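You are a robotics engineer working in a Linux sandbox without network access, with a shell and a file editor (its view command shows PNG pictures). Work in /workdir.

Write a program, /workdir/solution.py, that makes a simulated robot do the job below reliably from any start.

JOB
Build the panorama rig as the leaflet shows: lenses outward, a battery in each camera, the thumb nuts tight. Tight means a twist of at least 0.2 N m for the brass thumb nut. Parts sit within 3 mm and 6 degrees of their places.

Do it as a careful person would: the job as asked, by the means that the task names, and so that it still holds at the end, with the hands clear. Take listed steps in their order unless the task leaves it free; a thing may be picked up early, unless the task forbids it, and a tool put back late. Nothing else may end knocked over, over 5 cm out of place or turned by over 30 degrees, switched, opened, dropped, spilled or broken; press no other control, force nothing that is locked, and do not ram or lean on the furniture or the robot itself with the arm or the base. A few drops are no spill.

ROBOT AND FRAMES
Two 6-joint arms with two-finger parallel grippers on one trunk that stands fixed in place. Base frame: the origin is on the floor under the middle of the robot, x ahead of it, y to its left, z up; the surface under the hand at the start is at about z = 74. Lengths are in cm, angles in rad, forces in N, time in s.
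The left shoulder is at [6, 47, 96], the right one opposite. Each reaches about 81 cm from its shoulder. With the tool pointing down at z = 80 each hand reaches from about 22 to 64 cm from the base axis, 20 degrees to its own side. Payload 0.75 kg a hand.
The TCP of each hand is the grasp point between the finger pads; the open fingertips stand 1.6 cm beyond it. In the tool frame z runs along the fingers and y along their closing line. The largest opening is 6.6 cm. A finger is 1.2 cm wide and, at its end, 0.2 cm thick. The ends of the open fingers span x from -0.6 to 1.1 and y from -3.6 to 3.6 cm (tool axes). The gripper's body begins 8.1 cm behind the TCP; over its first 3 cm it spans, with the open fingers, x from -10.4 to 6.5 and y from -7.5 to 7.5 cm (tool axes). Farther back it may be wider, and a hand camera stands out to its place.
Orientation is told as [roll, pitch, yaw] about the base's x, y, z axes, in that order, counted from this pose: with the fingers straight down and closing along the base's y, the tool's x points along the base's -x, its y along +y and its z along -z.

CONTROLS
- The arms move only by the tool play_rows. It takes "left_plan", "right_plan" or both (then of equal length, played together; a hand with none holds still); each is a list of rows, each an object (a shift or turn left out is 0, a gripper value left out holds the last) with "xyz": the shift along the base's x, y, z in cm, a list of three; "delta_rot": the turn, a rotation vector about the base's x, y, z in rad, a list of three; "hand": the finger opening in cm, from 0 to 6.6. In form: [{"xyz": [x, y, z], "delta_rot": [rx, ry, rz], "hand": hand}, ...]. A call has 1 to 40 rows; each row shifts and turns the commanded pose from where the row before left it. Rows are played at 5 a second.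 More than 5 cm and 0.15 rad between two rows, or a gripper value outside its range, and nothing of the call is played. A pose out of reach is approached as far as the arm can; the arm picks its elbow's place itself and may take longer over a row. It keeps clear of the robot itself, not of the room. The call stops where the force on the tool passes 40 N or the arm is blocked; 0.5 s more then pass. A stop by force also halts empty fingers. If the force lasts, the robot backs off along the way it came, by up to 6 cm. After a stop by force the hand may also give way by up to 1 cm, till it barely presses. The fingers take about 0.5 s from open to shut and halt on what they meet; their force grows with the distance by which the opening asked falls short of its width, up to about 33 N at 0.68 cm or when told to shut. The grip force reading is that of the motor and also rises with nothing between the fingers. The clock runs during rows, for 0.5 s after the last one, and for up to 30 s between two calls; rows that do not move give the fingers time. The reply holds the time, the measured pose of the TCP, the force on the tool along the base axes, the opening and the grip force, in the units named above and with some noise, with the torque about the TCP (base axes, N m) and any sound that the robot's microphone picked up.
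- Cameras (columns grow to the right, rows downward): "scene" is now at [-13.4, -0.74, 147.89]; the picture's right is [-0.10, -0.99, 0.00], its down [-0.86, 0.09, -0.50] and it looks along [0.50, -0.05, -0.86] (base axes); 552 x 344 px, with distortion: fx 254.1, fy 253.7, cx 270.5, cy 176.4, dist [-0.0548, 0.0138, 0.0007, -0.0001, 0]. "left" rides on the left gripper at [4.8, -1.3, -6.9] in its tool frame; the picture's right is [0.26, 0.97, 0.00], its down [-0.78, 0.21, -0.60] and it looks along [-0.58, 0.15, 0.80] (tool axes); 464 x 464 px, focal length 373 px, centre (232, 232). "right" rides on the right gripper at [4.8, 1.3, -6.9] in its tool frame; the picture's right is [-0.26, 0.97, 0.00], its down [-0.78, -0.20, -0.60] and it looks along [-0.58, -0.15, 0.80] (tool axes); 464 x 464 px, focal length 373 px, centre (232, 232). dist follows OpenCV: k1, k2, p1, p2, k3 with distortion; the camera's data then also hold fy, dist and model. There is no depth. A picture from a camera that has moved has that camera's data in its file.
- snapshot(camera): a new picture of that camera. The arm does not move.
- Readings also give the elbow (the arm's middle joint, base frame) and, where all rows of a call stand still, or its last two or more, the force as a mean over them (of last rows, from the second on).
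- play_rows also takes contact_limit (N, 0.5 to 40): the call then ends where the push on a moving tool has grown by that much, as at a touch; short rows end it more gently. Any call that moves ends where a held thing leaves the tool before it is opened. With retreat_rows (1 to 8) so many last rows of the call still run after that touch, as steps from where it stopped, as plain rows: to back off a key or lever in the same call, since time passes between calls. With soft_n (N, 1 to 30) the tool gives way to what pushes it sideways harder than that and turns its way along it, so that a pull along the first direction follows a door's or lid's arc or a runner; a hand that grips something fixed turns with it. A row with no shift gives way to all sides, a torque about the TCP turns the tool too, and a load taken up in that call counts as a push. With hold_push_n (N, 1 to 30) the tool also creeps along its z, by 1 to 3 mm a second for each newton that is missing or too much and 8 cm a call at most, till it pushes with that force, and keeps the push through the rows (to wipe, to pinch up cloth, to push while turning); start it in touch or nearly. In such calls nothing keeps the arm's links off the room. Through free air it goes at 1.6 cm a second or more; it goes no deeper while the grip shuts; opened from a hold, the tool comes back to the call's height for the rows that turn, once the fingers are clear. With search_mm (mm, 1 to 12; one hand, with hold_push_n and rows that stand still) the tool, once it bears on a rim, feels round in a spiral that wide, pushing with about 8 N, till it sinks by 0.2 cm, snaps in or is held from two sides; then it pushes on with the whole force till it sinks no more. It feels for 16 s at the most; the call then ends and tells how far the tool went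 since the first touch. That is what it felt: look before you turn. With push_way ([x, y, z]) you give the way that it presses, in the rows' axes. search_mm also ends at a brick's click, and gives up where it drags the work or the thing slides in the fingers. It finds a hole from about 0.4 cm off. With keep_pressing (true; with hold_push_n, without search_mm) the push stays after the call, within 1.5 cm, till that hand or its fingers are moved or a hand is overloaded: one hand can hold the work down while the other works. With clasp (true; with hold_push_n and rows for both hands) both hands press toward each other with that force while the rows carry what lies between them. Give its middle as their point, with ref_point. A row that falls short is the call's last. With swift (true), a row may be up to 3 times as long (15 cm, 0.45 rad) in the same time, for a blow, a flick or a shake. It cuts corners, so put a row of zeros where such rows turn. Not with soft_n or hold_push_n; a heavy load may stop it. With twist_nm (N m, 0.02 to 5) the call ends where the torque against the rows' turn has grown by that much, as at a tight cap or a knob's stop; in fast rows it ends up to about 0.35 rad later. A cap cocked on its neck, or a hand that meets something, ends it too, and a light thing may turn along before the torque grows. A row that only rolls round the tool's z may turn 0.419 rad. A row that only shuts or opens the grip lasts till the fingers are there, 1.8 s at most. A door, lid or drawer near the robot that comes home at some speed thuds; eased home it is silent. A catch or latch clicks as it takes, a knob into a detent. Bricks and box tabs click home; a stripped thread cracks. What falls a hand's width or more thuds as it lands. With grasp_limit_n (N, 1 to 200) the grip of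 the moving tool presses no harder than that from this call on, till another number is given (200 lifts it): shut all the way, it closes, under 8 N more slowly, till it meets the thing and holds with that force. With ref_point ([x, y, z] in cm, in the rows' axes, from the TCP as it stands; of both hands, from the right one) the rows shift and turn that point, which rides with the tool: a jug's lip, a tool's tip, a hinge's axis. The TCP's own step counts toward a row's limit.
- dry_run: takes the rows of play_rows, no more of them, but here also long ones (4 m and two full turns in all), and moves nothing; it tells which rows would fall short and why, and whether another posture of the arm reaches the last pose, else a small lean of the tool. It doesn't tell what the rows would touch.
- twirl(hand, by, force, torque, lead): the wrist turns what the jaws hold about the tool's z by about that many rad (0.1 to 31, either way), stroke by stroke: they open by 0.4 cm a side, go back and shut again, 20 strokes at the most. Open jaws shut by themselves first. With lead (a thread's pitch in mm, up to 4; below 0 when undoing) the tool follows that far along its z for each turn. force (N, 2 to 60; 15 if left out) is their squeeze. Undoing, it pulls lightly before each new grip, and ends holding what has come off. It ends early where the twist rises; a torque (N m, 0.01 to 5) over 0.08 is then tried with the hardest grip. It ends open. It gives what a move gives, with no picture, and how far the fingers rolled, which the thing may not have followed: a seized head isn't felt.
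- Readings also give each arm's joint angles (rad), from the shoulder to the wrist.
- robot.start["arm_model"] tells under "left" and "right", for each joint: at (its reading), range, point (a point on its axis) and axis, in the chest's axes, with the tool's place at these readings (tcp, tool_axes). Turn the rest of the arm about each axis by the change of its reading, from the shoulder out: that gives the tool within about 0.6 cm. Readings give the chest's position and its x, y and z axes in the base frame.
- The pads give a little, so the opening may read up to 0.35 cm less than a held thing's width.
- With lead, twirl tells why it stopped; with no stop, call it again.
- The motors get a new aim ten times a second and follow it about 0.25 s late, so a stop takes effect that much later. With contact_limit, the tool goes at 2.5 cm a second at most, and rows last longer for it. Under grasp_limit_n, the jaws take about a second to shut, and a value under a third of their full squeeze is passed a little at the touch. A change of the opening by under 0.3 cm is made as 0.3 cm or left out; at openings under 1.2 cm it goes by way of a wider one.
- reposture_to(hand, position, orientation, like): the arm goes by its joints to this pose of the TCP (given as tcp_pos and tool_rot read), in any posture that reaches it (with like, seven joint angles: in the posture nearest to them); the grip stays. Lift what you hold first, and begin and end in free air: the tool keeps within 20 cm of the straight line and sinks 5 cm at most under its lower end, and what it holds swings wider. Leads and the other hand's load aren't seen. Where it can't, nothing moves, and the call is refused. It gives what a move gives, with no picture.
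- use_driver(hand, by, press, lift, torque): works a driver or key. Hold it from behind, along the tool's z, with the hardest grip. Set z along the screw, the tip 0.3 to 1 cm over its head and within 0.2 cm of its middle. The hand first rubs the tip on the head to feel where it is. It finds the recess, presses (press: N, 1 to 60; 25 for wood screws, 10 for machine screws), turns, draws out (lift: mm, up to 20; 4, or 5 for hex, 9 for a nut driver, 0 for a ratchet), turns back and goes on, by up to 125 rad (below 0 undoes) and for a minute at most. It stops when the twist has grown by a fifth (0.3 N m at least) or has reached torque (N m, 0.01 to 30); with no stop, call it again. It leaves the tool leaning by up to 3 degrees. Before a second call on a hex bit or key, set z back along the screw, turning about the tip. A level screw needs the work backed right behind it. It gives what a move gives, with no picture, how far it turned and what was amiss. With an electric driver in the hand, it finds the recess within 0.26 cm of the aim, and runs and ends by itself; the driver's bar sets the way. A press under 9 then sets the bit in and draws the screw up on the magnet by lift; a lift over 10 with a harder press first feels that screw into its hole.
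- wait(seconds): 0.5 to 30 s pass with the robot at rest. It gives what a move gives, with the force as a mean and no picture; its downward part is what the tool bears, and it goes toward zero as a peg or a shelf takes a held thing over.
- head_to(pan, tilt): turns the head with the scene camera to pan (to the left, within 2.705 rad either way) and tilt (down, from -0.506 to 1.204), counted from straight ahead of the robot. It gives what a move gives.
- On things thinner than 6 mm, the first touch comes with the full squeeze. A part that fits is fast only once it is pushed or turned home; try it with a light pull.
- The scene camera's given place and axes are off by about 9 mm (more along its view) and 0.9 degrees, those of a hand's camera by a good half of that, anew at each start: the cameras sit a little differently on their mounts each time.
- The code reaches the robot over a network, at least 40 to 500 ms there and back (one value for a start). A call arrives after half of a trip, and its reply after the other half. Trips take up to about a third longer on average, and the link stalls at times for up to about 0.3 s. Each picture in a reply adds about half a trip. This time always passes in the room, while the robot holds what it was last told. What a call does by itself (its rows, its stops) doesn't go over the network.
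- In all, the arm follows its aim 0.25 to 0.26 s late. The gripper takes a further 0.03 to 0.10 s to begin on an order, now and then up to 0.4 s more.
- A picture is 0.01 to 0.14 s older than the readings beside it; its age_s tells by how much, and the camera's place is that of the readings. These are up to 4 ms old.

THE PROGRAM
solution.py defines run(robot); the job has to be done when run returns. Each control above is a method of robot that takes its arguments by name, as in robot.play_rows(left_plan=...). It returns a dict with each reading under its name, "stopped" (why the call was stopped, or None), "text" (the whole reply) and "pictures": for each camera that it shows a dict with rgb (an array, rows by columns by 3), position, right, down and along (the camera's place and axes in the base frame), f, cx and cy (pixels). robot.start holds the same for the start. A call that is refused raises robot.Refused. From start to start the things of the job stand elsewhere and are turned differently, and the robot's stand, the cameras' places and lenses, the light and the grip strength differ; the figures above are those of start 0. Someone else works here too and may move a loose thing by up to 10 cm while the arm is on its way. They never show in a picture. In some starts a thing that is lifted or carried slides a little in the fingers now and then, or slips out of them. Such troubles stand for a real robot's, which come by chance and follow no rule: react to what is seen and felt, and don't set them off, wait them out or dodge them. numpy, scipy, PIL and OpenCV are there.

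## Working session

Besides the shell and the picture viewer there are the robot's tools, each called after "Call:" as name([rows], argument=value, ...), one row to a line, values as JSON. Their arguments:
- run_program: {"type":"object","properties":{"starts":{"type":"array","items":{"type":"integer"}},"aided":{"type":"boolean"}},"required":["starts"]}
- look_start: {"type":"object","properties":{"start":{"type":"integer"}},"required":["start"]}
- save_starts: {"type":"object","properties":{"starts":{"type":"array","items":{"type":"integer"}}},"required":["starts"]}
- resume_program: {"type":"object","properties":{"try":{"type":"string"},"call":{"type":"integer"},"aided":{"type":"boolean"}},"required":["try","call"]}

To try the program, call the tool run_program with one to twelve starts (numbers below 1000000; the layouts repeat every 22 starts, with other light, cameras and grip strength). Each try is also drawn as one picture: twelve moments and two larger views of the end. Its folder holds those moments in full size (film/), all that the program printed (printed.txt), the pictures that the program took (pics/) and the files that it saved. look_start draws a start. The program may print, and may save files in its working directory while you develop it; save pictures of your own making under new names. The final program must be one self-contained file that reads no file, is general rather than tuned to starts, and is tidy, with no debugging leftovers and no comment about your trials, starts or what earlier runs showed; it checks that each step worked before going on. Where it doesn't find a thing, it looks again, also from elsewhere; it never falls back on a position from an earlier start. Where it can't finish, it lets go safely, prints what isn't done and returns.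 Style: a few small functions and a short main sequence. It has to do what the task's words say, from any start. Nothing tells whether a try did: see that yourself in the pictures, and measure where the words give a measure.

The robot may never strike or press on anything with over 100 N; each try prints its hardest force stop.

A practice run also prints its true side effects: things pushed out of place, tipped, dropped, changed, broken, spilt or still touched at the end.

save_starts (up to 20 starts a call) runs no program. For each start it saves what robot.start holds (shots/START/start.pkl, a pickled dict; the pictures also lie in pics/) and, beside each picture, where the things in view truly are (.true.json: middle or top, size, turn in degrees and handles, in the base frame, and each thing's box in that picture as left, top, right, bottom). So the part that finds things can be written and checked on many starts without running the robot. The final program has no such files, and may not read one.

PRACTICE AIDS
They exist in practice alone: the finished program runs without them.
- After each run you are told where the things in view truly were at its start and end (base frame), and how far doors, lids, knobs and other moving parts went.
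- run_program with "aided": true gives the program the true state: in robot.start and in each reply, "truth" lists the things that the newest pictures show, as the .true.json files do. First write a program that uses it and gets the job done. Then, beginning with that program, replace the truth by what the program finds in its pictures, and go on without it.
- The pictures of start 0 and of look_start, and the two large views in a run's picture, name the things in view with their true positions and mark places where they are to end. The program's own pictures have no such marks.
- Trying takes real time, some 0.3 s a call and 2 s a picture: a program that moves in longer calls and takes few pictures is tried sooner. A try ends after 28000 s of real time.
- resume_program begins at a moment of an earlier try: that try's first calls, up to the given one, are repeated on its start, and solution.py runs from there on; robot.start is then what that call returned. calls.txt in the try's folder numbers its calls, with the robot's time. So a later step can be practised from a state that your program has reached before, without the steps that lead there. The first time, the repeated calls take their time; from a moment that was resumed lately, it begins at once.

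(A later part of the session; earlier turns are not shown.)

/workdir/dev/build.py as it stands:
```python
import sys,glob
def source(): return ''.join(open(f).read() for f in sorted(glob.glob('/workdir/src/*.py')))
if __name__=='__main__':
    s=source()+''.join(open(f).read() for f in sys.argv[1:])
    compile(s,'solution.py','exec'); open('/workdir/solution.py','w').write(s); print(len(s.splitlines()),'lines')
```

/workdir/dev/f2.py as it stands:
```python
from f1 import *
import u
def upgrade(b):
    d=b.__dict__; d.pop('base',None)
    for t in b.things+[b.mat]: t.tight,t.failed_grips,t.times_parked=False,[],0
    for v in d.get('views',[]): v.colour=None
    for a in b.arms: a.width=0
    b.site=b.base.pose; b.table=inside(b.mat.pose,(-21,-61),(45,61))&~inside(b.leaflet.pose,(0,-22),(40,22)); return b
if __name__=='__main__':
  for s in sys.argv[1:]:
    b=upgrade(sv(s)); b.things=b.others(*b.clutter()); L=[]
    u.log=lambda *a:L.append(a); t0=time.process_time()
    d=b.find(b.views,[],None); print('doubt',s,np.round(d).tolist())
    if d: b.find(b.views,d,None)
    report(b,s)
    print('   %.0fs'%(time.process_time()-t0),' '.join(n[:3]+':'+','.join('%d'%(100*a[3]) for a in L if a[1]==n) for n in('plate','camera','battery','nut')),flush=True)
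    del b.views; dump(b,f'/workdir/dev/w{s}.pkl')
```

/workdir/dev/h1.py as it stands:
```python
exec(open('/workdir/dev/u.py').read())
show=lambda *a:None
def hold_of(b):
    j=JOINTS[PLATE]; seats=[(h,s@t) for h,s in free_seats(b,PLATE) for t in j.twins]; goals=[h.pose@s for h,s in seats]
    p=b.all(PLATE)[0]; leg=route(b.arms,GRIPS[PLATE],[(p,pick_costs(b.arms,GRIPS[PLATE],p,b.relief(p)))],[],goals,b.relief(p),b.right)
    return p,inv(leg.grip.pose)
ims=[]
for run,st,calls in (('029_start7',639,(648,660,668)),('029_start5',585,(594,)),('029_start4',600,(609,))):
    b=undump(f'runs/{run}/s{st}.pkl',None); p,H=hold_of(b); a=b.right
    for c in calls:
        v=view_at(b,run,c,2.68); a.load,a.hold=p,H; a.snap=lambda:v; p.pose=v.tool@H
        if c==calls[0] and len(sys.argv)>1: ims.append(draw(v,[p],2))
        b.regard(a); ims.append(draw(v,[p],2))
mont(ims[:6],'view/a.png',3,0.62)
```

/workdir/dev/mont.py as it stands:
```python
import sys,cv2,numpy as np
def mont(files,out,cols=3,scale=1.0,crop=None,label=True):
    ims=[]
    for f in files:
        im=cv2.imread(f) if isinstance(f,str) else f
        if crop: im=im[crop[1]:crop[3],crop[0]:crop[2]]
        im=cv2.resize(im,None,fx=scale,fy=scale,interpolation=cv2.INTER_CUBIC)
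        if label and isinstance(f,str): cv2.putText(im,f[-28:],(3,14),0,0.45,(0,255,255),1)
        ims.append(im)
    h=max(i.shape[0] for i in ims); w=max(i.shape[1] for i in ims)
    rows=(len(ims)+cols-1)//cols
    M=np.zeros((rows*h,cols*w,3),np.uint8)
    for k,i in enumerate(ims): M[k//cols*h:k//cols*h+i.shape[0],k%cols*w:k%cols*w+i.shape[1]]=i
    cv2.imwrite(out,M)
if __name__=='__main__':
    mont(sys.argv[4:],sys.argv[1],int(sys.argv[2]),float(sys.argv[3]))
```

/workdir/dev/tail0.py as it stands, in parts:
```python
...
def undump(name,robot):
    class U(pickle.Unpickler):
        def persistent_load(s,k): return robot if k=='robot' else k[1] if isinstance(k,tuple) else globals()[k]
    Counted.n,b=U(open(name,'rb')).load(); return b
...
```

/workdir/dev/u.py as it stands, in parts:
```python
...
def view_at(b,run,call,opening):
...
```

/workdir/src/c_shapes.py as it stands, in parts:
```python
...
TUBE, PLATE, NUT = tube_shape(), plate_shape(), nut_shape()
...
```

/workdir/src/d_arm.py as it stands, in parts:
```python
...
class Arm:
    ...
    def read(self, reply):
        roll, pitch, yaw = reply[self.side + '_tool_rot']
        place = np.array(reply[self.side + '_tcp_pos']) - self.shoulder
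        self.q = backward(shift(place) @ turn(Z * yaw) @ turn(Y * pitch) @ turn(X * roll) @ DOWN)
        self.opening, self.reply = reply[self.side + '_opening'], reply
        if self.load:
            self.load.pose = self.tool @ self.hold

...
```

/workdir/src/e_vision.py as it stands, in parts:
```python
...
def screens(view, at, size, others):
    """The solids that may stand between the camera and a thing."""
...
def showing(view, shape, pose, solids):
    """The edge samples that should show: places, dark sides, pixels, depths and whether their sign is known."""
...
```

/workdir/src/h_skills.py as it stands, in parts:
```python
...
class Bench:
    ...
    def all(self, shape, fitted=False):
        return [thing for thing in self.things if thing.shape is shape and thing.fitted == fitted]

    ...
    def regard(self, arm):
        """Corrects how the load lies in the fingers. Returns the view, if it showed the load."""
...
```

View /workdir/view/a.png

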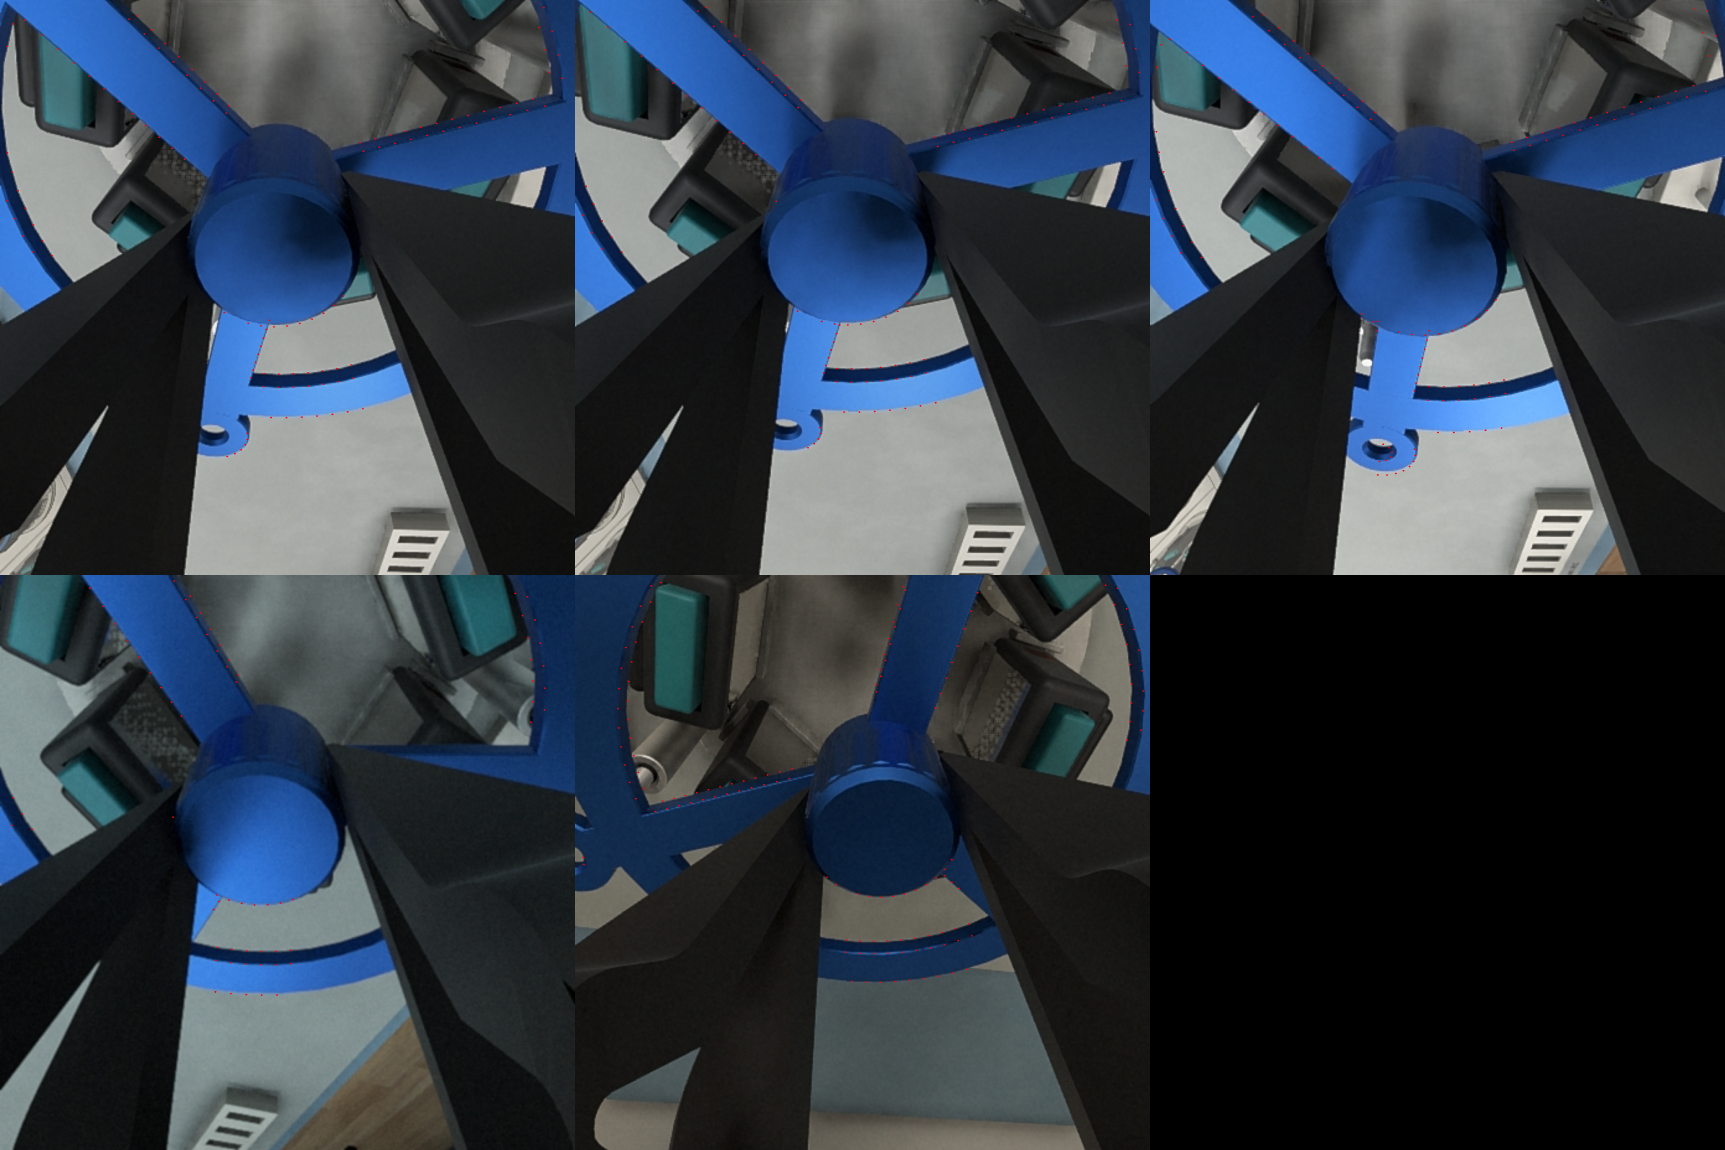

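```bash
cd /workdir && cat > dev/h3.py <<'EOF'
exec(open('/workdir/dev/h1.py').read().split('ims=[]')[0])
ims=[]
for run,st,c,op in (('029_start7',639,648,2.68),('029_start5',585,594,2.68)):
    b=undump(f'runs/{run}/s{st}.pkl',None); p,H=hold_of(b); a=b.right
    v=view_at(b,run,c,op); a.load,a.hold=p,H; a.snap=lambda:v
    b.regard(a)
    im=cv2.resize(v.rgb[...,::-1],None,fx=2,fy=2,interpolation=cv2.INTER_CUBIC)
    for solids,col,r in ((np.zeros((0,6,4)),(0,255,255),2),(screens(v,p.at,9,[]),(0,0,255),3)):
        for u_ in showing(v,PLATE,p.pose,solids)[2]: cv2.circle(im,tuple(((u_+.5)*2-.5).round().astype(int)),r,col,-1)
    ims.append(im)
mont(ims,'view/a.png',2,0.9)
EOF
python3 dev/h3.py; (timeout 560 python3 dev/f2.py 0 1 2 3 4 5 6 7 8 9 > /tmp/f2a.txt 2>&1 &) ; timeout 560 python3 dev/f2.py 10 11 12 13 14 15 16 17 18 19 > /tmp/f2b.txt 2>&1; sleep 10; grep -hE "MISS|WRONG|plate|Error" /tmp/f2a.txt /tmp/f2b.txt | cut -c1-150 | head -70
```

```text
route plate [2.01]
  hold plate 0.76 117 [-0.02 -0.01  0.05] [-0.09 -0.58  0.19] 2.68
route plate [2.01]
  hold plate 0.72 66 [-0.09 -0.02 -0.12] [ 0.63 -0.8   0.01] 2.68
== start 0 mat [44.67 -7.19] base [48.66 -7.22] {'plate': 1, 'camera': 6, 'battery': 6, 'nut': 3}
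== start 1 mat [43.83 -6.92] base [48.92 -5.87] {'plate': 1, 'camera': 6, 'battery': 6, 'nut': 3}
== start 2 mat [49.1  -7.06] base [53.12 -7.07] {'plate': 1, 'camera': 6, 'battery': 6, 'nut': 3}
== start 3 mat [50.2  -0.93] base [54.25 -0.7 ] {'plate': 1, 'camera': 6, 'battery': 6, 'nut': 3}
== start 4 mat [48.3  -9.06] base [52.35 -9.12] {'plate': 1, 'camera': 6, 'battery': 6, 'nut': 3}
== start 5 mat [47.79 -7.29] base [51.8  -7.32] {'plate': 1, 'camera': 6, 'battery': 6, 'nut': 3}
== start 6 mat [48.58 -1.52] base [55.48 -0.69] {'plate': 1, 'camera': 6, 'battery': 6, 'nut': 3}
== start 7 mat [ 49.22 -11.97] base [ 53.22 -12.05] {'plate': 1, 'camera': 6, 'battery': 6, 'nut': 3}
== start 8 mat [49.88 -2.05] base [53.9  -2.05] {'plate': 1, 'camera': 6, 'battery': 6, 'nut': 3}
   MISS plate [53.5, -24.9, 76.2] tilt 0 yaw -70.0
== start 10 mat [43.52 -2.5 ] base [47.48 -2.62] {'plate': 1, 'camera': 6, 'battery': 6, 'nut': 3}
== start 11 mat [49.1  -0.49] base [53.12 -0.52] {'plate': 1, 'camera': 6, 'battery': 6, 'nut': 3}
   WRONG camera [51.9, 43.7, 75.5] tilt 80 86 dyaw 4
== start 12 mat [49.22 -2.38] base [53.21 -2.46] {'plate': 1, 'camera': 6, 'battery': 6, 'nut': 3}
== start 13 mat [49.2   0.27] base [53.23  0.21] {'plate': 1, 'camera': 6, 'battery': 6, 'nut': 3}
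== start 14 mat [44.12 -7.31] base [50.23 -5.05] {'plate': 1, 'camera': 6, 'battery': 6, 'nut': 3}
== start 15 mat [44.02 -6.84] base [47.99 -6.88] {'plate': 1, 'camera': 6, 'battery': 5, 'nut': 3}
   MISS battery [39.3, 35.3, 75.7] tilt 0 yaw 14.0
== start 16 mat [49.56 -1.7 ] base [55.38 -4.1 ] {'plate': 1, 'camera': 6, 'battery': 6, 'nut': 3}
== start 17 mat [49.75 -0.14] base [53.76 -0.03] {'plate': 1, 'camera': 6, 'battery': 6, 'nut': 3}
== start 18 mat [44.27 -5.64] base [48.25 -5.6 ] {'plate': 1, 'camera': 6, 'battery': 6, 'nut': 3}
== start 19 mat [44.97 -5.54] base [48.96 -5.54] {'plate': 1, 'camera': 6, 'battery': 6, 'nut': 3}
```

View /workdir/view/a.png

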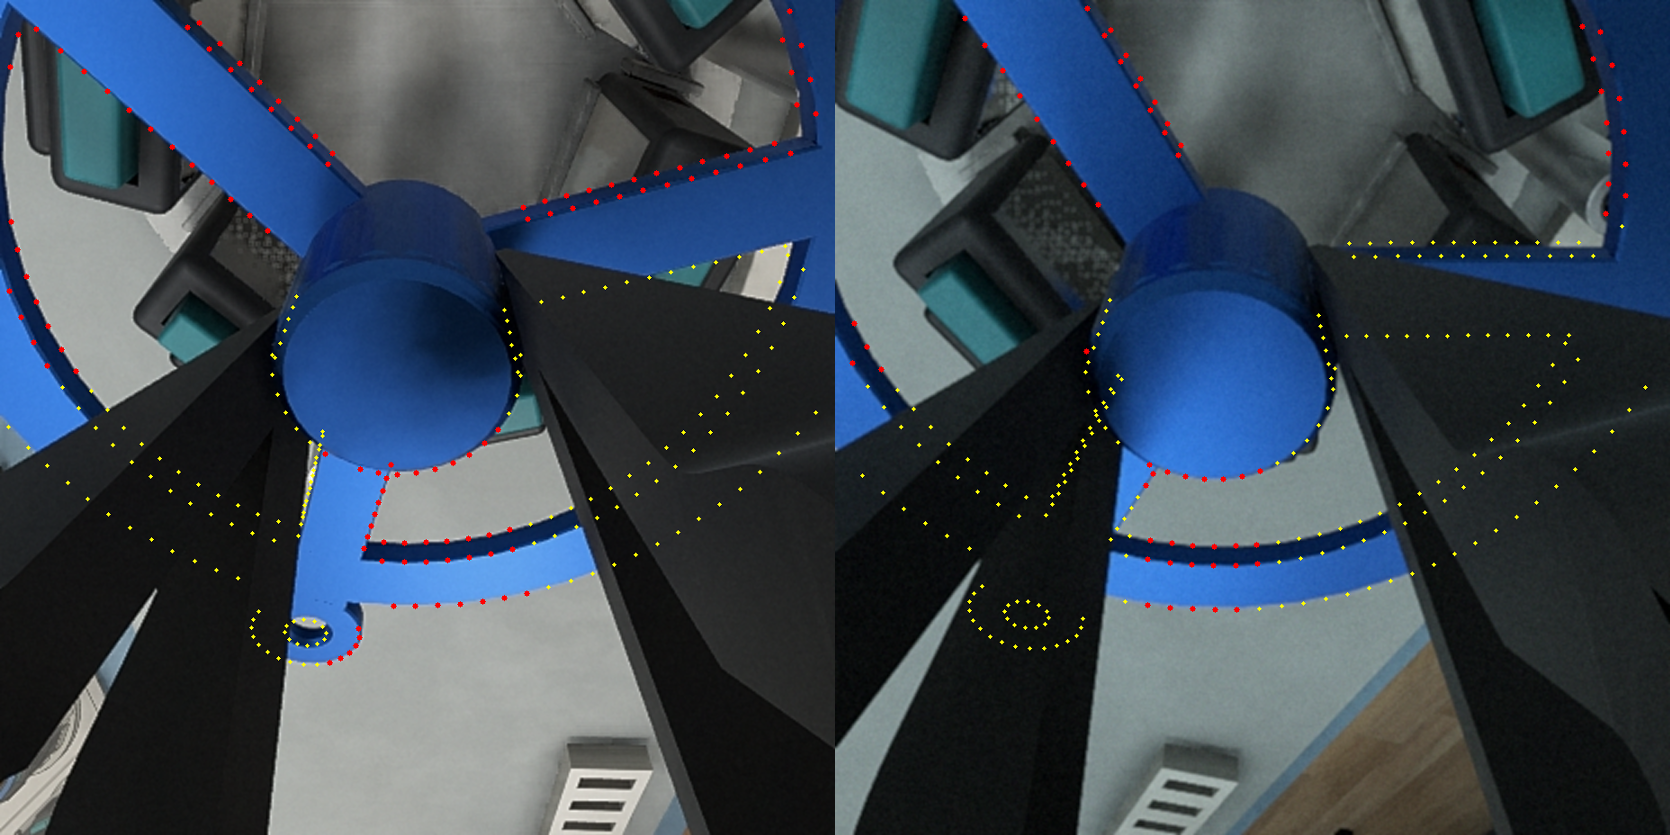

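```bash
cd /workdir && grep -A3 -E "start (8|15) " /tmp/f2a.txt /tmp/f2b.txt | cut -c1-200; grep -hE "^   [0-9]+s" /tmp/f2a.txt /tmp/f2b.txt | cut -c1-60; python3 - <<'EOF'
exec(open('/workdir/dev/u.py').read())
b=undump('dev/w8.pkl',None); p=b.all(PLATE)[0]; print(p.pose)
EOF
```

```text
/tmp/f2a.txt:== start 8 mat [49.88 -2.05] base [53.9  -2.05] {'plate': 1, 'camera': 6, 'battery': 6, 'nut': 3}
/tmp/f2a.txt-   MISS plate [53.5, -24.9, 76.2] tilt 0 yaw -70.0
/tmp/f2a.txt-   10s pla:74 cam:78,85,82,83,77,77 bat:59,68,70,50,60,62,50 nut:67,66,62
/tmp/f2a.txt-doubt 9 [[43.0, -53.0, 76.0]]
--
/tmp/f2b.txt:== start 15 mat [44.02 -6.84] base [47.99 -6.88] {'plate': 1, 'camera': 6, 'battery': 5, 'nut': 3}
/tmp/f2b.txt-   MISS battery [39.3, 35.3, 75.7] tilt 0 yaw 14.0
/tmp/f2b.txt-   11s pla:75 cam:76,79,75,89,81,76 bat:55,44,57,53,56,61,55,44,53 nut:68,66,72
/tmp/f2b.txt-doubt 16 []
   8s pla:70 cam:82,86,80,90,44,39,85,80 bat:63,64,64,64,72,
   6s pla:77 cam:86,81,82,87,84,80 bat:62,65,71,68,61,56 nut
   7s pla:70 cam:86,82,83,79,77,82 bat:62,71,67,71,63,60 nut
   12s pla:73 cam:83,86,69,73,78,77 bat:62,67,53,64,59,65,53
   10s pla:76 cam:76,71,76,74,83,44,72 bat:74,65,54,76,67,69
   11s pla:77 cam:78,81,75,84,85,85 bat:53,68,62,60,67,63,53
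   7s pla:74 cam:83,81,77,84,82,85 bat:67,56,64,71,64,73 nut
   10s pla:76 cam:89,70,76,73,76,80 bat:56,56,66,53,63,50,53
   10s pla:74 cam:78,85,82,83,77,77 bat:59,68,70,50,60,62,50
   7s pla:76 cam:76,82,83,75,75,80 bat:68,71,63,60,60,73 nut
   9s pla:71 cam:82,70,75,87,69,76 bat:57,56,56,59,52,56,46,
   7s pla:74 cam:90,79,79,33,85,80,77 bat:59,59,67,63,62,75 
   7s pla:73 cam:79,79,77,75,74,81 bat:60,63,66,64,70,57 nut
   7s pla:75 cam:81,79,81,85,81,85 bat:61,70,64,66,76,74 nut
   7s pla:74 cam:77,80,75,86,79,80 bat:62,69,69,63,78,67 nut
   11s pla:75 cam:76,79,75,89,81,76 bat:55,44,57,53,56,61,55
   7s pla:71 cam:82,76,77,81,77,79 bat:59,60,61,64,66,62 nut
   8s pla:77 cam:87,84,76,84,46,81,82 bat:60,65,64,57,56,75 
   7s pla:73 cam:77,82,79,86,81,75 bat:60,60,65,65,66,62 nut
   7s pla:72 cam:70,86,87,77,84,79 bat:59,65,61,66,59,86 nut
[[  0.17  -0.98   0.    55.39]
 [  0.98   0.17   0.   -24.58]
 [ -0.     0.     1.    74.74]
 [  0.     0.     0.     1.  ]]
```

```bash
cd /workdir && python3 dev/build.py dev/tail0.py && df -h /workdir | tail -1 && du -sh runs
```

```text
1647 lines
/dev/vda        252G  3.5G   78G   5% /
2.0G	runs
```

Call:
run_program(starts=[0,1,2,6,8,9,10,11,12,13,16,19])

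```text
start 0: the program ran to its end; ended at 1982 s after 1134 calls; force stops 0; side effects: none; picture: runs/030_start0/film.png
truly, at the start (base frame, cm): rig base middle [48.0, -7.0, 79.9], turned -90.0 degrees; rig camera middle [45.4, 22.1, 78.1], turned 17.0 degrees; teal battery middle [43.4, 10.4, 76.5], turned 116.0 degrees; rig camera middle [60.5, 22.6, 78.1], turned -173.0 degrees; teal battery middle [37.1, 28.7, 76.5], turned 150.0 degrees; rig camera middle [32.0, -15.6, 78.1], turned -147.0 degrees; teal battery middle [39.8, 19.6, 76.5], turned 48.0 degrees; rig camera middle [51.9, 28.9, 78.1], turned -124.0 degrees; teal battery middle [29.5, -1.9, 76.5], turned 156.0 degrees; rig camera middle [65.3, 13.7, 75.5], turned 113.0 degrees; teal battery middle [58.1, 15.3, 76.5], turned 169.0 degrees; rig camera middle [29.6, 2.9, 78.1], turned -173.0 degrees; teal battery middle [36.8, 5.7, 76.5], turned 126.0 degrees; blue top plate middle [47.0, -26.6, 76.2], turned -78.0 degrees; spacer tube middle [33.5, -23.0, 79.5], turned -90.0 degrees; spacer tube middle [33.5, -28.0, 79.5], turned -90.0 degrees
truly, at the end (base frame, cm): rig base middle [46.4, -27.3, 79.9], turned 56.0 degrees; rig camera middle [40.3, -26.8, 79.1], turned -94.0 degrees; teal battery middle [40.6, -26.9, 81.5], turned -94.0 degrees; rig camera middle [49.1, -33.0, 79.1], turned 24.0 degrees; rig camera middle [42.9, -32.5, 79.1], turned -34.0 degrees; teal battery middle [43.0, -32.3, 81.5], turned -34.0 degrees; rig camera middle [43.8, -21.7, 79.1], turned -154.0 degrees; teal battery middle [49.9, -22.4, 81.5], turned 146.0 degrees; rig camera middle [50.0, -22.2, 79.1], turned 146.0 degrees; teal battery middle [49.0, -32.7, 81.5], turned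 24.0 degrees; rig camera middle [52.7, -27.9, 79.1], turned 85.0 degrees; blue top plate middle [47.3, -27.9, 84.6], turned 56.0 degrees; spacer tube middle [47.0, -19.6, 79.5], turned -4.0 degrees; spacer tube middle [52.8, -31.8, 79.5], turned -126.0 degrees; spacer tube middle [39.4, -30.8, 79.5], turned -155.0 degrees; brass thumb nut middle [39.4, -30.7, 84.5], turned -140.0 degrees
The rig is built and its nuts are tight.

start 1: the program ran to its end; ended at 2112 s after 1160 calls; force stops 0; side effects: none; picture: runs/030_start1/film.png
truly, at the start (base frame, cm): rig base middle [49.1, -6.0, 79.9], turned 8.0 degrees; rig camera middle [39.7, 26.3, 78.1], turned -8.0 degrees; teal battery middle [26.4, 20.5, 75.7], turned -100.0 degrees; rig camera middle [48.5, 35.7, 77.7], turned 120.0 degrees; teal battery middle [59.8, 24.1, 76.5], turned -166.0 degrees; rig camera middle [30.5, -8.1, 78.1], turned -40.0 degrees; teal battery middle [41.4, 9.5, 76.5], turned 3.0 degrees; rig camera middle [52.7, 26.0, 78.1], turned -98.0 degrees; teal battery middle [28.3, 25.8, 76.5], turned -26.0 degrees; rig camera middle [43.5, 16.7, 78.1], turned 152.0 degrees; teal battery middle [38.4, 32.9, 76.5], turned 133.0 degrees; rig camera middle [31.2, 2.4, 78.1], turned 144.0 degrees; teal battery middle [58.3, 16.6, 76.5], turned 116.0 degrees; blue top plate middle [56.2, -27.9, 76.2], turned -179.0 degrees; spacer tube middle [33.5, -23.0, 79.5], turned -90.0 degrees; spacer tube middle [33.5, -28.0, 79.5], turned -90.0 degrees
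truly, at the end (base frame, cm): rig base middle [46.8, -28.3, 79.9], turned 172.0 degrees; rig camera middle [44.5, -22.5, 79.1], turned -159.0 degrees; rig camera middle [50.6, -23.4, 79.1], turned 142.0 degrees; rig camera middle [53.0, -29.2, 79.1], turned 82.0 degrees; teal battery middle [40.9, -27.4, 81.5], turned 82.0 degrees; rig camera middle [49.1, -34.1, 79.1], turned 22.0 degrees; rig camera middle [40.6, -27.4, 79.1], turned -98.0 degrees; teal battery middle [43.1, -33.0, 81.5], turned -38.0 degrees; rig camera middle [42.9, -33.2, 79.1], turned -38.0 degrees; teal battery middle [50.4, -23.5, 81.5], turned 142.0 degrees; blue top plate middle [45.7, -28.6, 84.6], turned -68.0 degrees; spacer tube middle [48.0, -20.6, 79.5], turned -9.0 degrees; spacer tube middle [52.9, -33.2, 79.5], turned -130.0 degrees; spacer tube middle [39.5, -31.1, 79.5], turned 112.0 degrees; brass thumb nut middle [47.9, -20.6, 84.5], turned -20.0 degrees; brass thumb nut middle [52.9, -33.2, 84.5], turned -14.0 degrees
The rig is built and its nuts are tight.

start 2: the program ran to its end; ended at 2173 s after 1232 calls; force stops 0; side effects: none; picture: runs/030_start2/film.png
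truly, at the start (base frame, cm): rig base middle [53.0, -7.0, 79.9], turned -90.0 degrees; rig camera middle [46.6, 28.3, 78.1], turned -118.0 degrees; teal battery middle [68.8, 18.3, 75.6], turned -8.0 degrees; rig camera middle [60.8, 38.6, 77.3], turned 85.0 degrees; teal battery middle [35.0, -3.6, 76.5], turned -147.0 degrees; rig camera middle [50.6, 11.4, 78.1], turned 101.0 degrees; teal battery middle [35.9, 32.8, 76.5], turned -10.0 degrees; rig camera middle [57.1, 26.9, 78.1], turned -54.0 degrees; teal battery middle [31.2, 28.2, 75.7], turned 92.0 degrees; rig camera middle [59.9, 20.4, 78.1], turned 155.0 degrees; teal battery middle [44.5, 13.3, 76.5], turned -135.0 degrees; rig camera middle [65.4, 7.9, 78.1], turned -167.0 degrees; teal battery middle [56.4, 12.4, 76.5], turned -172.0 degrees; blue top plate middle [64.6, -46.3, 76.2], turned 117.0 degrees; spacer tube middle [38.5, -23.0, 79.5], turned -90.0 degrees; spacer tube middle [38.5, -28.0, 79.5], turned -90.0 degrees
truly, at the end (base frame, cm): rig base middle [50.3, -29.4, 79.9], turned 52.0 degrees; rig camera middle [56.5, -30.2, 79.1], turned 82.0 degrees; teal battery middle [46.7, -34.0, 81.5], turned 142.0 degrees; rig camera middle [47.9, -23.5, 79.1], turned -158.0 degrees; rig camera middle [46.4, -34.2, 79.1], turned -38.0 degrees; teal battery middle [52.4, -34.8, 81.5], turned -159.0 degrees; rig camera middle [44.2, -28.4, 79.1], turned -98.0 degrees; teal battery middle [56.1, -30.2, 81.5], turned 82.0 degrees; rig camera middle [52.6, -35.1, 79.1], turned 22.0 degrees; rig camera middle [54.2, -24.5, 79.1], turned 142.0 degrees; blue top plate middle [49.4, -29.8, 84.6], turned -68.0 degrees; spacer tube middle [51.4, -21.6, 79.5], turned -6.0 degrees; spacer tube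 middle [43.1, -32.3, 79.5], turned 112.0 degrees; brass thumb nut middle [43.0, -32.3, 84.5], turned -161.0 degrees; brass thumb nut middle [51.4, -21.7, 84.5], turned 24.0 degrees; brass thumb nut middle [56.4, -34.2, 84.5], turned 58.0 degrees
The rig is built and its nuts are tight.

start 6: the program ran to its end; ended at 2465 s after 1193 calls; force stops 0; side effects: none; picture: runs/030_start6/film.png
truly, at the start (base frame, cm): rig base middle [55.9, -1.1, 79.9], turned -15.0 degrees; rig camera middle [45.0, 32.1, 78.1], turned 61.0 degrees; teal battery middle [31.2, 30.3, 75.7], turned 82.0 degrees; rig camera middle [51.0, 44.0, 77.3], turned -147.0 degrees; teal battery middle [39.0, 37.9, 76.5], turned -126.0 degrees; rig camera middle [46.7, 18.6, 78.1], turned 123.0 degrees; teal battery middle [35.8, 0.4, 76.5], turned 12.0 degrees; rig camera middle [55.3, 25.8, 78.1], turned -170.0 degrees; teal battery middle [32.8, 13.7, 76.5], turned 82.0 degrees; rig camera middle [38.4, 6.8, 78.1], turned -168.0 degrees; teal battery middle [38.3, -6.1, 76.5], turned -118.0 degrees; rig camera middle [65.0, 20.2, 78.1], turned 68.0 degrees; teal battery middle [59.1, 20.3, 76.5], turned -34.0 degrees; blue top plate middle [53.5, -24.9, 76.2], turned -70.0 degrees; spacer tube middle [38.5, -18.0, 79.5], turned -90.0 degrees; spacer tube middle [38.5, -23.0, 79.5], turned -90.0 degrees
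truly, at the end (base frame, cm): rig base middle [48.3, -30.1, 79.9], turned 48.0 degrees; rig camera middle [54.5, -31.3, 79.1], turned 78.0 degrees; teal battery middle [42.4, -28.8, 81.5], turned 78.0 degrees; rig camera middle [52.5, -25.4, 79.1], turned 138.0 degrees; rig camera middle [46.3, -24.1, 79.1], turned -162.0 degrees; teal battery middle [44.4, -34.5, 81.5], turned 138.0 degrees; rig camera middle [42.1, -28.8, 79.1], turned -102.0 degrees; teal battery middle [50.3, -35.6, 81.5], turned -161.0 degrees; rig camera middle [44.2, -34.7, 79.1], turned -42.0 degrees; teal battery middle [46.5, -24.3, 81.5], turned -162.0 degrees; rig camera middle [50.3, -35.9, 79.1], turned 18.0 degrees; teal battery middle [54.2, -31.3, 81.5], turned -102.0 degrees; blue top plate middle [49.2, -30.8, 84.6], turned 48.0 degrees; spacer tube middle [49.9, -22.4, 79.5], turned -17.0 degrees; spacer tube middle [54.2, -35.3, 79.5], turned -136.0 degrees; spacer tube middle [40.8, -32.5, 79.5], turned 108.0 degrees
The rig is built and its nuts are tight.

start 8: the program ran to its end; ended at 2441 s after 1139 calls; force stops 0; side effects: none; picture: runs/030_start8/film.png
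truly, at the start (base frame, cm): rig base middle [53.0, -2.0, 79.9], turned -90.0 degrees; rig camera middle [44.1, 35.6, 78.1], turned 179.0 degrees; teal battery middle [44.6, 22.7, 76.5], turned -44.0 degrees; rig camera middle [57.4, 12.8, 78.1], turned -123.0 degrees; teal battery middle [65.3, 13.6, 76.5], turned -27.0 degrees; rig camera middle [33.6, 35.5, 78.1], turned -95.0 degrees; teal battery middle [66.2, 32.6, 75.7], turned -95.0 degrees; rig camera middle [51.7, 31.4, 78.1], turned -82.0 degrees; teal battery middle [32.6, -2.2, 76.5], turned -58.0 degrees; rig camera middle [62.5, 21.7, 78.1], turned -74.0 degrees; teal battery middle [30.7, 28.8, 75.7], turned 81.0 degrees; rig camera middle [60.5, 37.0, 78.1], turned -164.0 degrees; teal battery middle [37.1, -4.9, 76.5], turned 42.0 degrees; blue top plate middle [53.5, -24.9, 76.2], turned -70.0 degrees; spacer tube middle [38.5, -18.0, 79.5], turned -90.0 degrees; spacer tube middle [38.5, -23.0, 79.5], turned -90.0 degrees
truly, at the end (base frame, cm): rig base middle [47.2, -33.4, 79.9], turned 47.0 degrees; rig camera middle [51.5, -28.9, 79.1], turned 137.0 degrees; teal battery middle [45.5, -27.7, 81.5], turned 16.0 degrees; rig camera middle [49.1, -39.3, 79.1], turned 17.0 degrees; teal battery middle [49.0, -39.0, 81.5], turned -162.0 degrees; rig camera middle [41.1, -32.0, 79.1], turned -103.0 degrees; teal battery middle [41.4, -32.0, 81.5], turned 77.0 degrees; rig camera middle [53.3, -34.8, 79.1], turned 77.0 degrees; teal battery middle [43.3, -37.8, 81.5], turned 137.0 degrees; rig camera middle [45.4, -27.4, 79.1], turned -163.0 degrees; teal battery middle [53.0, -34.8, 81.5], turned 77.0 degrees; rig camera middle [43.0, -38.0, 79.1], turned -43.0 degrees; blue top plate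 middle [48.1, -34.2, 84.6], turned 48.0 degrees; spacer tube middle [48.9, -25.7, 79.5], turned -13.0 degrees; spacer tube middle [53.0, -38.8, 79.5], turned -135.0 degrees; spacer tube middle [39.8, -35.7, 79.5], turned 108.0 degrees
The rig is built and its nuts are tight.

start 9: the program ran to its end; ended at 2491 s after 1268 calls; force stops 0; side effects: none; picture: runs/030_start9/film.png
truly, at the start (base frame, cm): rig base middle [53.5, -11.6, 79.9], turned -89.0 degrees; rig camera middle [51.0, 18.0, 78.1], turned 57.0 degrees; teal battery middle [37.3, 23.1, 76.5], turned 151.0 degrees; rig camera middle [54.5, 30.3, 77.8], turned 101.0 degrees; teal battery middle [49.3, 7.3, 76.5], turned 140.0 degrees; rig camera middle [68.9, 12.7, 75.5], turned -86.0 degrees; teal battery middle [43.5, 26.5, 76.5], turned -70.0 degrees; rig camera middle [57.5, 21.5, 78.1], turned -97.0 degrees; teal battery middle [42.7, 10.9, 76.5], turned -176.0 degrees; rig camera middle [62.7, 28.5, 78.1], turned -89.0 degrees; teal battery middle [31.0, 19.6, 76.1], turned -178.0 degrees; rig camera middle [59.1, 9.1, 78.1], turned 95.0 degrees; teal battery middle [68.9, 19.6, 74.5], turned -123.0 degrees; blue top plate middle [54.4, -34.4, 76.2], turned -69.0 degrees; spacer tube middle [39.3, -27.9, 79.5], turned -89.0 degrees; spacer tube middle [39.4, -32.9, 79.5], turned -89.0 degrees
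truly, at the end (base frame, cm): rig base middle [49.0, -32.7, 79.9], turned 46.0 degrees; rig camera middle [44.6, -37.2, 79.1], turned -44.0 degrees; rig camera middle [47.3, -26.7, 79.1], turned -164.0 degrees; teal battery middle [50.6, -38.4, 81.5], turned -164.0 degrees; rig camera middle [53.4, -28.2, 79.1], turned 135.0 degrees; teal battery middle [54.8, -34.1, 81.5], turned -104.0 degrees; rig camera middle [55.1, -34.3, 79.1], turned 76.0 degrees; rig camera middle [42.9, -31.1, 79.1], turned -104.0 degrees; teal battery middle [44.9, -37.0, 81.5], turned -44.0 degrees; rig camera middle [50.7, -38.7, 79.1], turned 16.0 degrees; teal battery middle [53.1, -28.5, 81.5], turned -45.0 degrees; blue top plate middle [49.7, -33.4, 84.6], turned 46.0 degrees; spacer tube middle [41.5, -34.8, 79.5], turned 105.0 degrees; spacer tube middle [50.9, -25.3, 79.5], turned -3.0 degrees; spacer tube middle [54.5, -38.2, 79.5], turned -132.0 degrees; brass thumb nut middle [50.9, -25.2, 84.5], turned 132.0 degrees
The rig is built and its nuts are tight.

start 10: the program ran to its end; ended at 2222 s after 1177 calls; force stops 0; side effects: none; picture: runs/030_start10/film.png
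truly, at the start (base frame, cm): rig base middle [47.3, -1.8, 79.9], turned -90.0 degrees; rig camera middle [41.6, 30.0, 78.1], turned -126.0 degrees; teal battery middle [27.4, 34.3, 76.5], turned -94.0 degrees; rig camera middle [26.9, 7.5, 78.1], turned -93.0 degrees; teal battery middle [33.9, 38.0, 76.5], turned -134.0 degrees; rig camera middle [67.6, 34.1, 77.3], turned 116.0 degrees; teal battery middle [38.7, 17.9, 76.5], turned 40.0 degrees; rig camera middle [52.2, 31.2, 78.1], turned -98.0 degrees; teal battery middle [57.7, 27.6, 76.5], turned 44.0 degrees; rig camera middle [54.1, 37.5, 78.1], turned -10.0 degrees; teal battery middle [43.9, 20.3, 76.5], turned -57.0 degrees; rig camera middle [46.9, 13.5, 78.1], turned 171.0 degrees; teal battery middle [42.1, 37.9, 76.5], turned -42.0 degrees; blue top plate middle [47.6, -24.7, 76.2], turned -70.0 degrees; spacer tube middle [32.7, -17.7, 79.5], turned -90.0 degrees; spacer tube middle [32.7, -22.7, 79.5], turned -90.0 degrees
truly, at the end (base frame, cm): rig base middle [45.7, -25.4, 79.9], turned 57.0 degrees; rig camera middle [39.5, -25.1, 79.1], turned -92.0 degrees; teal battery middle [39.8, -25.1, 81.5], turned 88.0 degrees; rig camera middle [42.3, -30.6, 79.1], turned -32.0 degrees; rig camera middle [49.2, -20.1, 79.1], turned 147.0 degrees; teal battery middle [42.6, -30.3, 81.5], turned 148.0 degrees; rig camera middle [48.6, -31.0, 79.1], turned 27.0 degrees; rig camera middle [42.9, -19.8, 79.1], turned -153.0 degrees; rig camera middle [52.0, -25.6, 79.1], turned 87.0 degrees; blue top plate middle [46.7, -26.0, 84.6], turned 57.0 degrees; spacer tube middle [46.1, -17.6, 79.5], turned -3.0 degrees; spacer tube middle [52.3, -29.6, 79.5], turned -123.0 degrees; spacer tube middle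 [38.9, -29.0, 79.5], turned 117.0 degrees; brass thumb nut middle [38.8, -29.0, 84.5], turned -49.0 degrees; brass thumb nut middle [46.1, -17.6, 84.5], turned 105.0 degrees; brass thumb nut middle [52.3, -29.6, 84.5], turned 169.0 degrees
The rig is built and its nuts are tight.

start 11: the program ran to its end; ended at 948 s after 458 calls; force stops 0; side effects: none; picture: runs/030_start11/film.png
truly, at the start (base frame, cm): rig base middle [52.9, -0.2, 79.9], turned -90.0 degrees; rig camera middle [46.6, 33.8, 78.1], turned 44.0 degrees; teal battery middle [34.4, 9.7, 76.5], turned 51.0 degrees; rig camera middle [63.9, 14.9, 78.1], turned 93.0 degrees; teal battery middle [33.5, 18.1, 76.5], turned 83.0 degrees; rig camera middle [51.9, 43.7, 75.5], turned -136.0 degrees; teal battery middle [68.2, 25.4, 74.5], turned -105.0 degrees; rig camera middle [57.5, 32.9, 78.1], turned -98.0 degrees; teal battery middle [37.4, 35.1, 76.5], turned -56.0 degrees; rig camera middle [47.4, 18.3, 78.1], turned 111.0 degrees; teal battery middle [34.2, 27.4, 76.5], turned 43.0 degrees; rig camera middle [35.4, 2.3, 78.1], turned 19.0 degrees; teal battery middle [64.6, 23.6, 76.5], turned 22.0 degrees; blue top plate middle [54.8, -21.7, 76.2], turned 21.0 degrees; spacer tube middle [38.5, -16.2, 79.5], turned -90.0 degrees; spacer tube middle [38.5, -21.2, 79.5], turned -90.0 degrees
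truly, at the end (base frame, cm): rig base middle [51.6, -32.2, 79.9], turned 48.0 degrees; rig camera middle [49.6, -26.3, 79.1], turned -162.0 degrees; teal battery middle [45.7, -31.0, 81.5], turned -102.0 degrees; rig camera middle [53.6, -38.0, 79.1], turned 18.0 degrees; teal battery middle [31.1, 4.3, 75.0], turned -91.0 degrees; rig camera middle [55.7, -27.6, 79.1], turned 138.0 degrees; teal battery middle [68.2, 25.4, 74.5], turned -105.0 degrees; rig camera middle [45.4, -30.9, 79.1], turned -102.0 degrees; teal battery middle [37.4, 35.1, 76.5], turned -56.0 degrees; rig camera middle [57.7, -33.5, 79.1], turned 78.0 degrees; teal battery middle [34.2, 27.4, 76.5], turned 43.0 degrees; rig camera middle [47.4, -36.8, 79.1], turned -42.0 degrees; teal battery middle [64.6, 23.6, 76.5], turned 22.0 degrees; blue top plate middle [47.6, -52.1, 75.4], turned 21.0 degrees; spacer tube middle [38.5, -16.2, 79.5], turned -90.0 degrees; spacer tube middle [38.5, -21.2, 79.5], turned -90.0 degrees
Stopped: row 1 steps farther than a row can; nothing moved
The left hand could not withdraw: row 1 steps farther than a row can; nothing moved
Not done: 5 battery(s) to fit, 3 tube(s) to fit, 1 plate(s) to fit, 3 nut(s) to fit, 3 nut(s) to tighten

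start 12: the program ran to its end; ended at 3636 s after 1628 calls; force stops 1, the hardest at 40 N; side effects: none; picture: runs/030_start12/film.png
truly, at the start (base frame, cm): rig base middle [53.0, -2.0, 79.9], turned -90.0 degrees; rig camera middle [49.7, 31.0, 78.1], turned -84.0 degrees; teal battery middle [64.4, 15.5, 76.5], turned -25.0 degrees; rig camera middle [51.2, 19.2, 78.1], turned 79.0 degrees; teal battery middle [33.3, 27.7, 76.5], turned -78.0 degrees; rig camera middle [50.1, 43.2, 75.5], turned 169.0 degrees; teal battery middle [59.6, 41.2, 75.6], turned -6.0 degrees; rig camera middle [57.0, 29.2, 78.1], turned 0.0 degrees; teal battery middle [38.7, -9.0, 76.5], turned -148.0 degrees; rig camera middle [57.1, 16.1, 78.1], turned -73.0 degrees; teal battery middle [30.8, -7.2, 76.1], turned 160.0 degrees; rig camera middle [41.9, 36.3, 78.1], turned 13.0 degrees; teal battery middle [39.8, 8.5, 76.5], turned 25.0 degrees; blue top plate middle [53.5, -24.9, 76.2], turned -70.0 degrees; spacer tube middle [38.5, -18.0, 79.5], turned -90.0 degrees; spacer tube middle [38.5, -23.0, 79.5], turned -90.0 degrees
truly, at the end (base frame, cm): rig base middle [48.5, -31.9, 79.9], turned -71.0 degrees; rig camera middle [52.5, -27.2, 79.1], turned 139.0 degrees; rig camera middle [54.7, -33.0, 79.1], turned 79.0 degrees; rig camera middle [50.6, -37.7, 79.1], turned 19.0 degrees; teal battery middle [50.5, -37.3, 81.5], turned -161.0 degrees; rig camera middle [45.6, -38.8, 79.7], turned -18.0 degrees; teal battery middle [54.3, -33.0, 81.5], turned 79.0 degrees; rig camera middle [42.4, -30.7, 79.1], turned -100.0 degrees; rig camera middle [46.5, -26.0, 79.1], turned -161.0 degrees; teal battery middle [47.8, -41.3, 81.8],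 turned -121.0 degrees; blue top plate middle [49.4, -32.5, 84.6], turned 49.0 degrees; spacer tube middle [49.9, -24.3, 79.5], turned -11.0 degrees; spacer tube middle [41.1, -34.4, 79.5], turned 109.0 degrees; brass thumb nut middle [41.1, -34.5, 84.5], turned -136.0 degrees; brass thumb nut middle [54.4, -37.0, 84.5], turned -151.0 degrees; brass thumb nut middle [49.9, -24.2, 84.5], turned -180.0 degrees
The rig is built and its nuts are tight.

start 13: the program ran to its end; ended at 2516 s after 1308 calls; force stops 0; side effects: none; picture: runs/030_start13/film.png
truly, at the start (base frame, cm): rig base middle [53.6, 0.3, 79.9], turned -91.0 degrees; rig camera middle [47.8, 32.5, 78.1], turned 129.0 degrees; teal battery middle [34.3, 31.1, 76.5], turned -152.0 degrees; rig camera middle [31.6, 18.6, 77.3], turned 88.0 degrees; teal battery middle [46.0, 20.9, 76.5], turned 49.0 degrees; rig camera middle [63.1, 23.7, 78.1], turned -81.0 degrees; teal battery middle [63.7, 41.6, 76.1], turned -112.0 degrees; rig camera middle [58.0, 33.6, 78.1], turned 102.0 degrees; teal battery middle [30.4, 1.4, 74.5], turned 54.0 degrees; rig camera middle [65.2, 33.8, 78.1], turned -12.0 degrees; teal battery middle [50.0, 38.0, 76.5], turned 31.0 degrees; rig camera middle [56.3, 42.4, 77.7], turned -83.0 degrees; teal battery middle [31.2, 10.1, 74.5], turned -90.0 degrees; blue top plate middle [53.5, -22.5, 76.2], turned -71.0 degrees; spacer tube middle [38.7, -15.3, 79.5], turned -91.0 degrees; spacer tube middle [38.6, -20.3, 79.5], turned -91.0 degrees
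truly, at the end (base frame, cm): rig base middle [48.2, -31.7, 79.9], turned 49.0 degrees; rig camera middle [44.1, -36.5, 79.1], turned -41.0 degrees; teal battery middle [54.0, -32.8, 81.5], turned 79.0 degrees; rig camera middle [54.4, -32.9, 79.1], turned 79.0 degrees; rig camera middle [50.2, -37.6, 79.1], turned 19.0 degrees; rig camera middle [52.3, -26.9, 79.1], turned 139.0 degrees; teal battery middle [50.1, -37.4, 81.5], turned -161.0 degrees; rig camera middle [46.1, -25.8, 79.1], turned -162.0 degrees; teal battery middle [44.4, -36.2, 81.5], turned 139.0 degrees; rig camera middle [42.1, -30.5, 79.1], turned -101.0 degrees; teal battery middle [52.0, -27.2, 81.5], turned 139.0 degrees; blue top plate middle [49.1, -32.4, 84.6], turned 49.0 degrees; spacer tube middle [49.7, -24.0, 79.5], turned -14.0 degrees; spacer tube middle [54.1, -36.8, 79.5], turned -133.0 degrees; spacer tube middle [40.9, -34.2, 79.5], turned 109.0 degrees; brass thumb nut middle [54.1, -36.8, 84.5], turned -6.0 degrees
The rig is built and its nuts are tight.

start 16: the program ran to its end; ended at 1353 s after 613 calls; force stops 0; side effects: none; picture: runs/030_start16/film.png
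truly, at the start (base frame, cm): rig base middle [54.8, -4.4, 79.9], turned -176.0 degrees; rig camera middle [49.1, 33.6, 78.1], turned -127.0 degrees; teal battery middle [38.9, 35.1, 76.5], turned 67.0 degrees; rig camera middle [56.6, 39.5, 77.8], turned 61.0 degrees; teal battery middle [48.7, 21.1, 76.5], turned -8.0 degrees; rig camera middle [54.2, 10.2, 78.1], turned -7.0 degrees; teal battery middle [33.2, 35.7, 76.5], turned -41.0 degrees; rig camera middle [57.7, 31.0, 78.1], turned -98.0 degrees; teal battery middle [30.7, 28.0, 75.7], turned -98.0 degrees; rig camera middle [75.3, 21.5, 77.3], turned -111.0 degrees; teal battery middle [50.6, 15.9, 76.5], turned 6.0 degrees; rig camera middle [62.2, 11.4, 78.1], turned -144.0 degrees; teal battery middle [33.7, 13.0, 76.5], turned -103.0 degrees; blue top plate middle [54.6, -25.9, 76.2], turned 88.0 degrees; spacer tube middle [38.5, -18.0, 79.5], turned -90.0 degrees; spacer tube middle [38.5, -23.0, 79.5], turned -90.0 degrees
truly, at the end (base frame, cm): rig base middle [50.6, -33.7, 79.9], turned -73.0 degrees; rig camera middle [46.3, -38.2, 79.1], turned -43.0 degrees; teal battery middle [46.5, -38.0, 81.5], turned 137.0 degrees; rig camera middle [44.6, -32.2, 79.1], turned -103.0 degrees; teal battery middle [56.4, -35.2, 81.5], turned -104.0 degrees; rig camera middle [54.9, -29.2, 79.1], turned 137.0 degrees; teal battery middle [48.9, -28.0, 81.5], turned 16.0 degrees; rig camera middle [56.8, -35.2, 79.1], turned 77.0 degrees; teal battery middle [54.7, -29.4, 81.5], turned -43.0 degrees; rig camera middle [48.8, -27.7, 79.1], turned -164.0 degrees; teal battery middle [44.8, -32.2, 81.5], turned 76.0 degrees; rig camera middle [52.4, -39.7, 79.1], turned 17.0 degrees; teal battery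 middle [48.7, 26.0, 76.5], turned -104.0 degrees; blue top plate middle [54.0, -53.4, 75.4], turned 88.0 degrees; spacer tube middle [38.5, -18.0, 79.5], turned -90.0 degrees; spacer tube middle [38.5, -23.0, 79.5], turned -90.0 degrees
Stopped: no way was found to take a battery
Not done: 1 battery(s) to fit, 3 tube(s) to fit, 1 plate(s) to fit, 3 nut(s) to fit, 3 nut(s) to tighten

start 19: the program ran to its end; ended at 2385 s after 1172 calls; force stops 1, the hardest at 40 N; side effects: none; picture: runs/030_start19/film.png
truly, at the start (base frame, cm): rig base middle [49.0, -6.0, 79.9], turned -90.0 degrees; rig camera middle [50.4, 29.2, 78.1], turned -16.0 degrees; teal battery middle [55.5, 16.3, 76.5], turned 52.0 degrees; rig camera middle [48.8, 39.6, 77.3], turned -69.0 degrees; teal battery middle [63.6, 10.4, 75.0], turned 118.0 degrees; rig camera middle [56.4, 23.0, 78.1], turned 142.0 degrees; teal battery middle [61.1, 30.9, 76.5], turned -88.0 degrees; rig camera middle [40.6, 24.0, 78.1], turned 94.0 degrees; teal battery middle [47.0, 18.0, 76.5], turned 100.0 degrees; rig camera middle [29.0, 31.6, 78.1], turned -1.0 degrees; teal battery middle [51.9, 10.7, 76.5], turned 40.0 degrees; rig camera middle [33.5, -8.5, 78.1], turned 162.0 degrees; teal battery middle [30.5, -15.7, 76.5], turned -101.0 degrees; blue top plate middle [52.7, -26.7, 76.2], turned 93.0 degrees; spacer tube middle [34.4, -21.9, 79.5], turned -90.0 degrees; spacer tube middle [34.4, -26.9, 79.5], turned -90.0 degrees
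truly, at the end (base frame, cm): rig base middle [46.4, -26.4, 79.9], turned 52.0 degrees; rig camera middle [40.1, -25.5, 79.1], turned -98.0 degrees; teal battery middle [40.5, -25.6, 81.5], turned 82.0 degrees; rig camera middle [50.3, -21.5, 79.1], turned 142.0 degrees; teal battery middle [48.6, -32.1, 81.5], turned 21.0 degrees; rig camera middle [44.1, -20.6, 79.1], turned -158.0 degrees; rig camera middle [52.6, -27.3, 79.1], turned 82.0 degrees; rig camera middle [48.7, -32.3, 79.1], turned 21.0 degrees; teal battery middle [50.1, -21.8, 81.5], turned -38.0 degrees; rig camera middle [42.5, -31.4, 79.1], turned -38.0 degrees; blue top plate middle [45.4, -26.9, 84.6], turned -68.0 degrees; spacer tube middle [47.5, -18.8, 79.5], turned -11.0 degrees; spacer tube middle [39.2, -29.3, 79.5], turned 112.0 degrees; brass thumb nut middle [39.1, -29.3, 84.5], turned -166.0 degrees; brass thumb nut middle [47.5, -18.7, 84.4], turned -93.0 degrees; brass thumb nut middle [52.5, -31.3, 84.5], turned -78.0 degrees
The rig is built and its nuts are tight.
```

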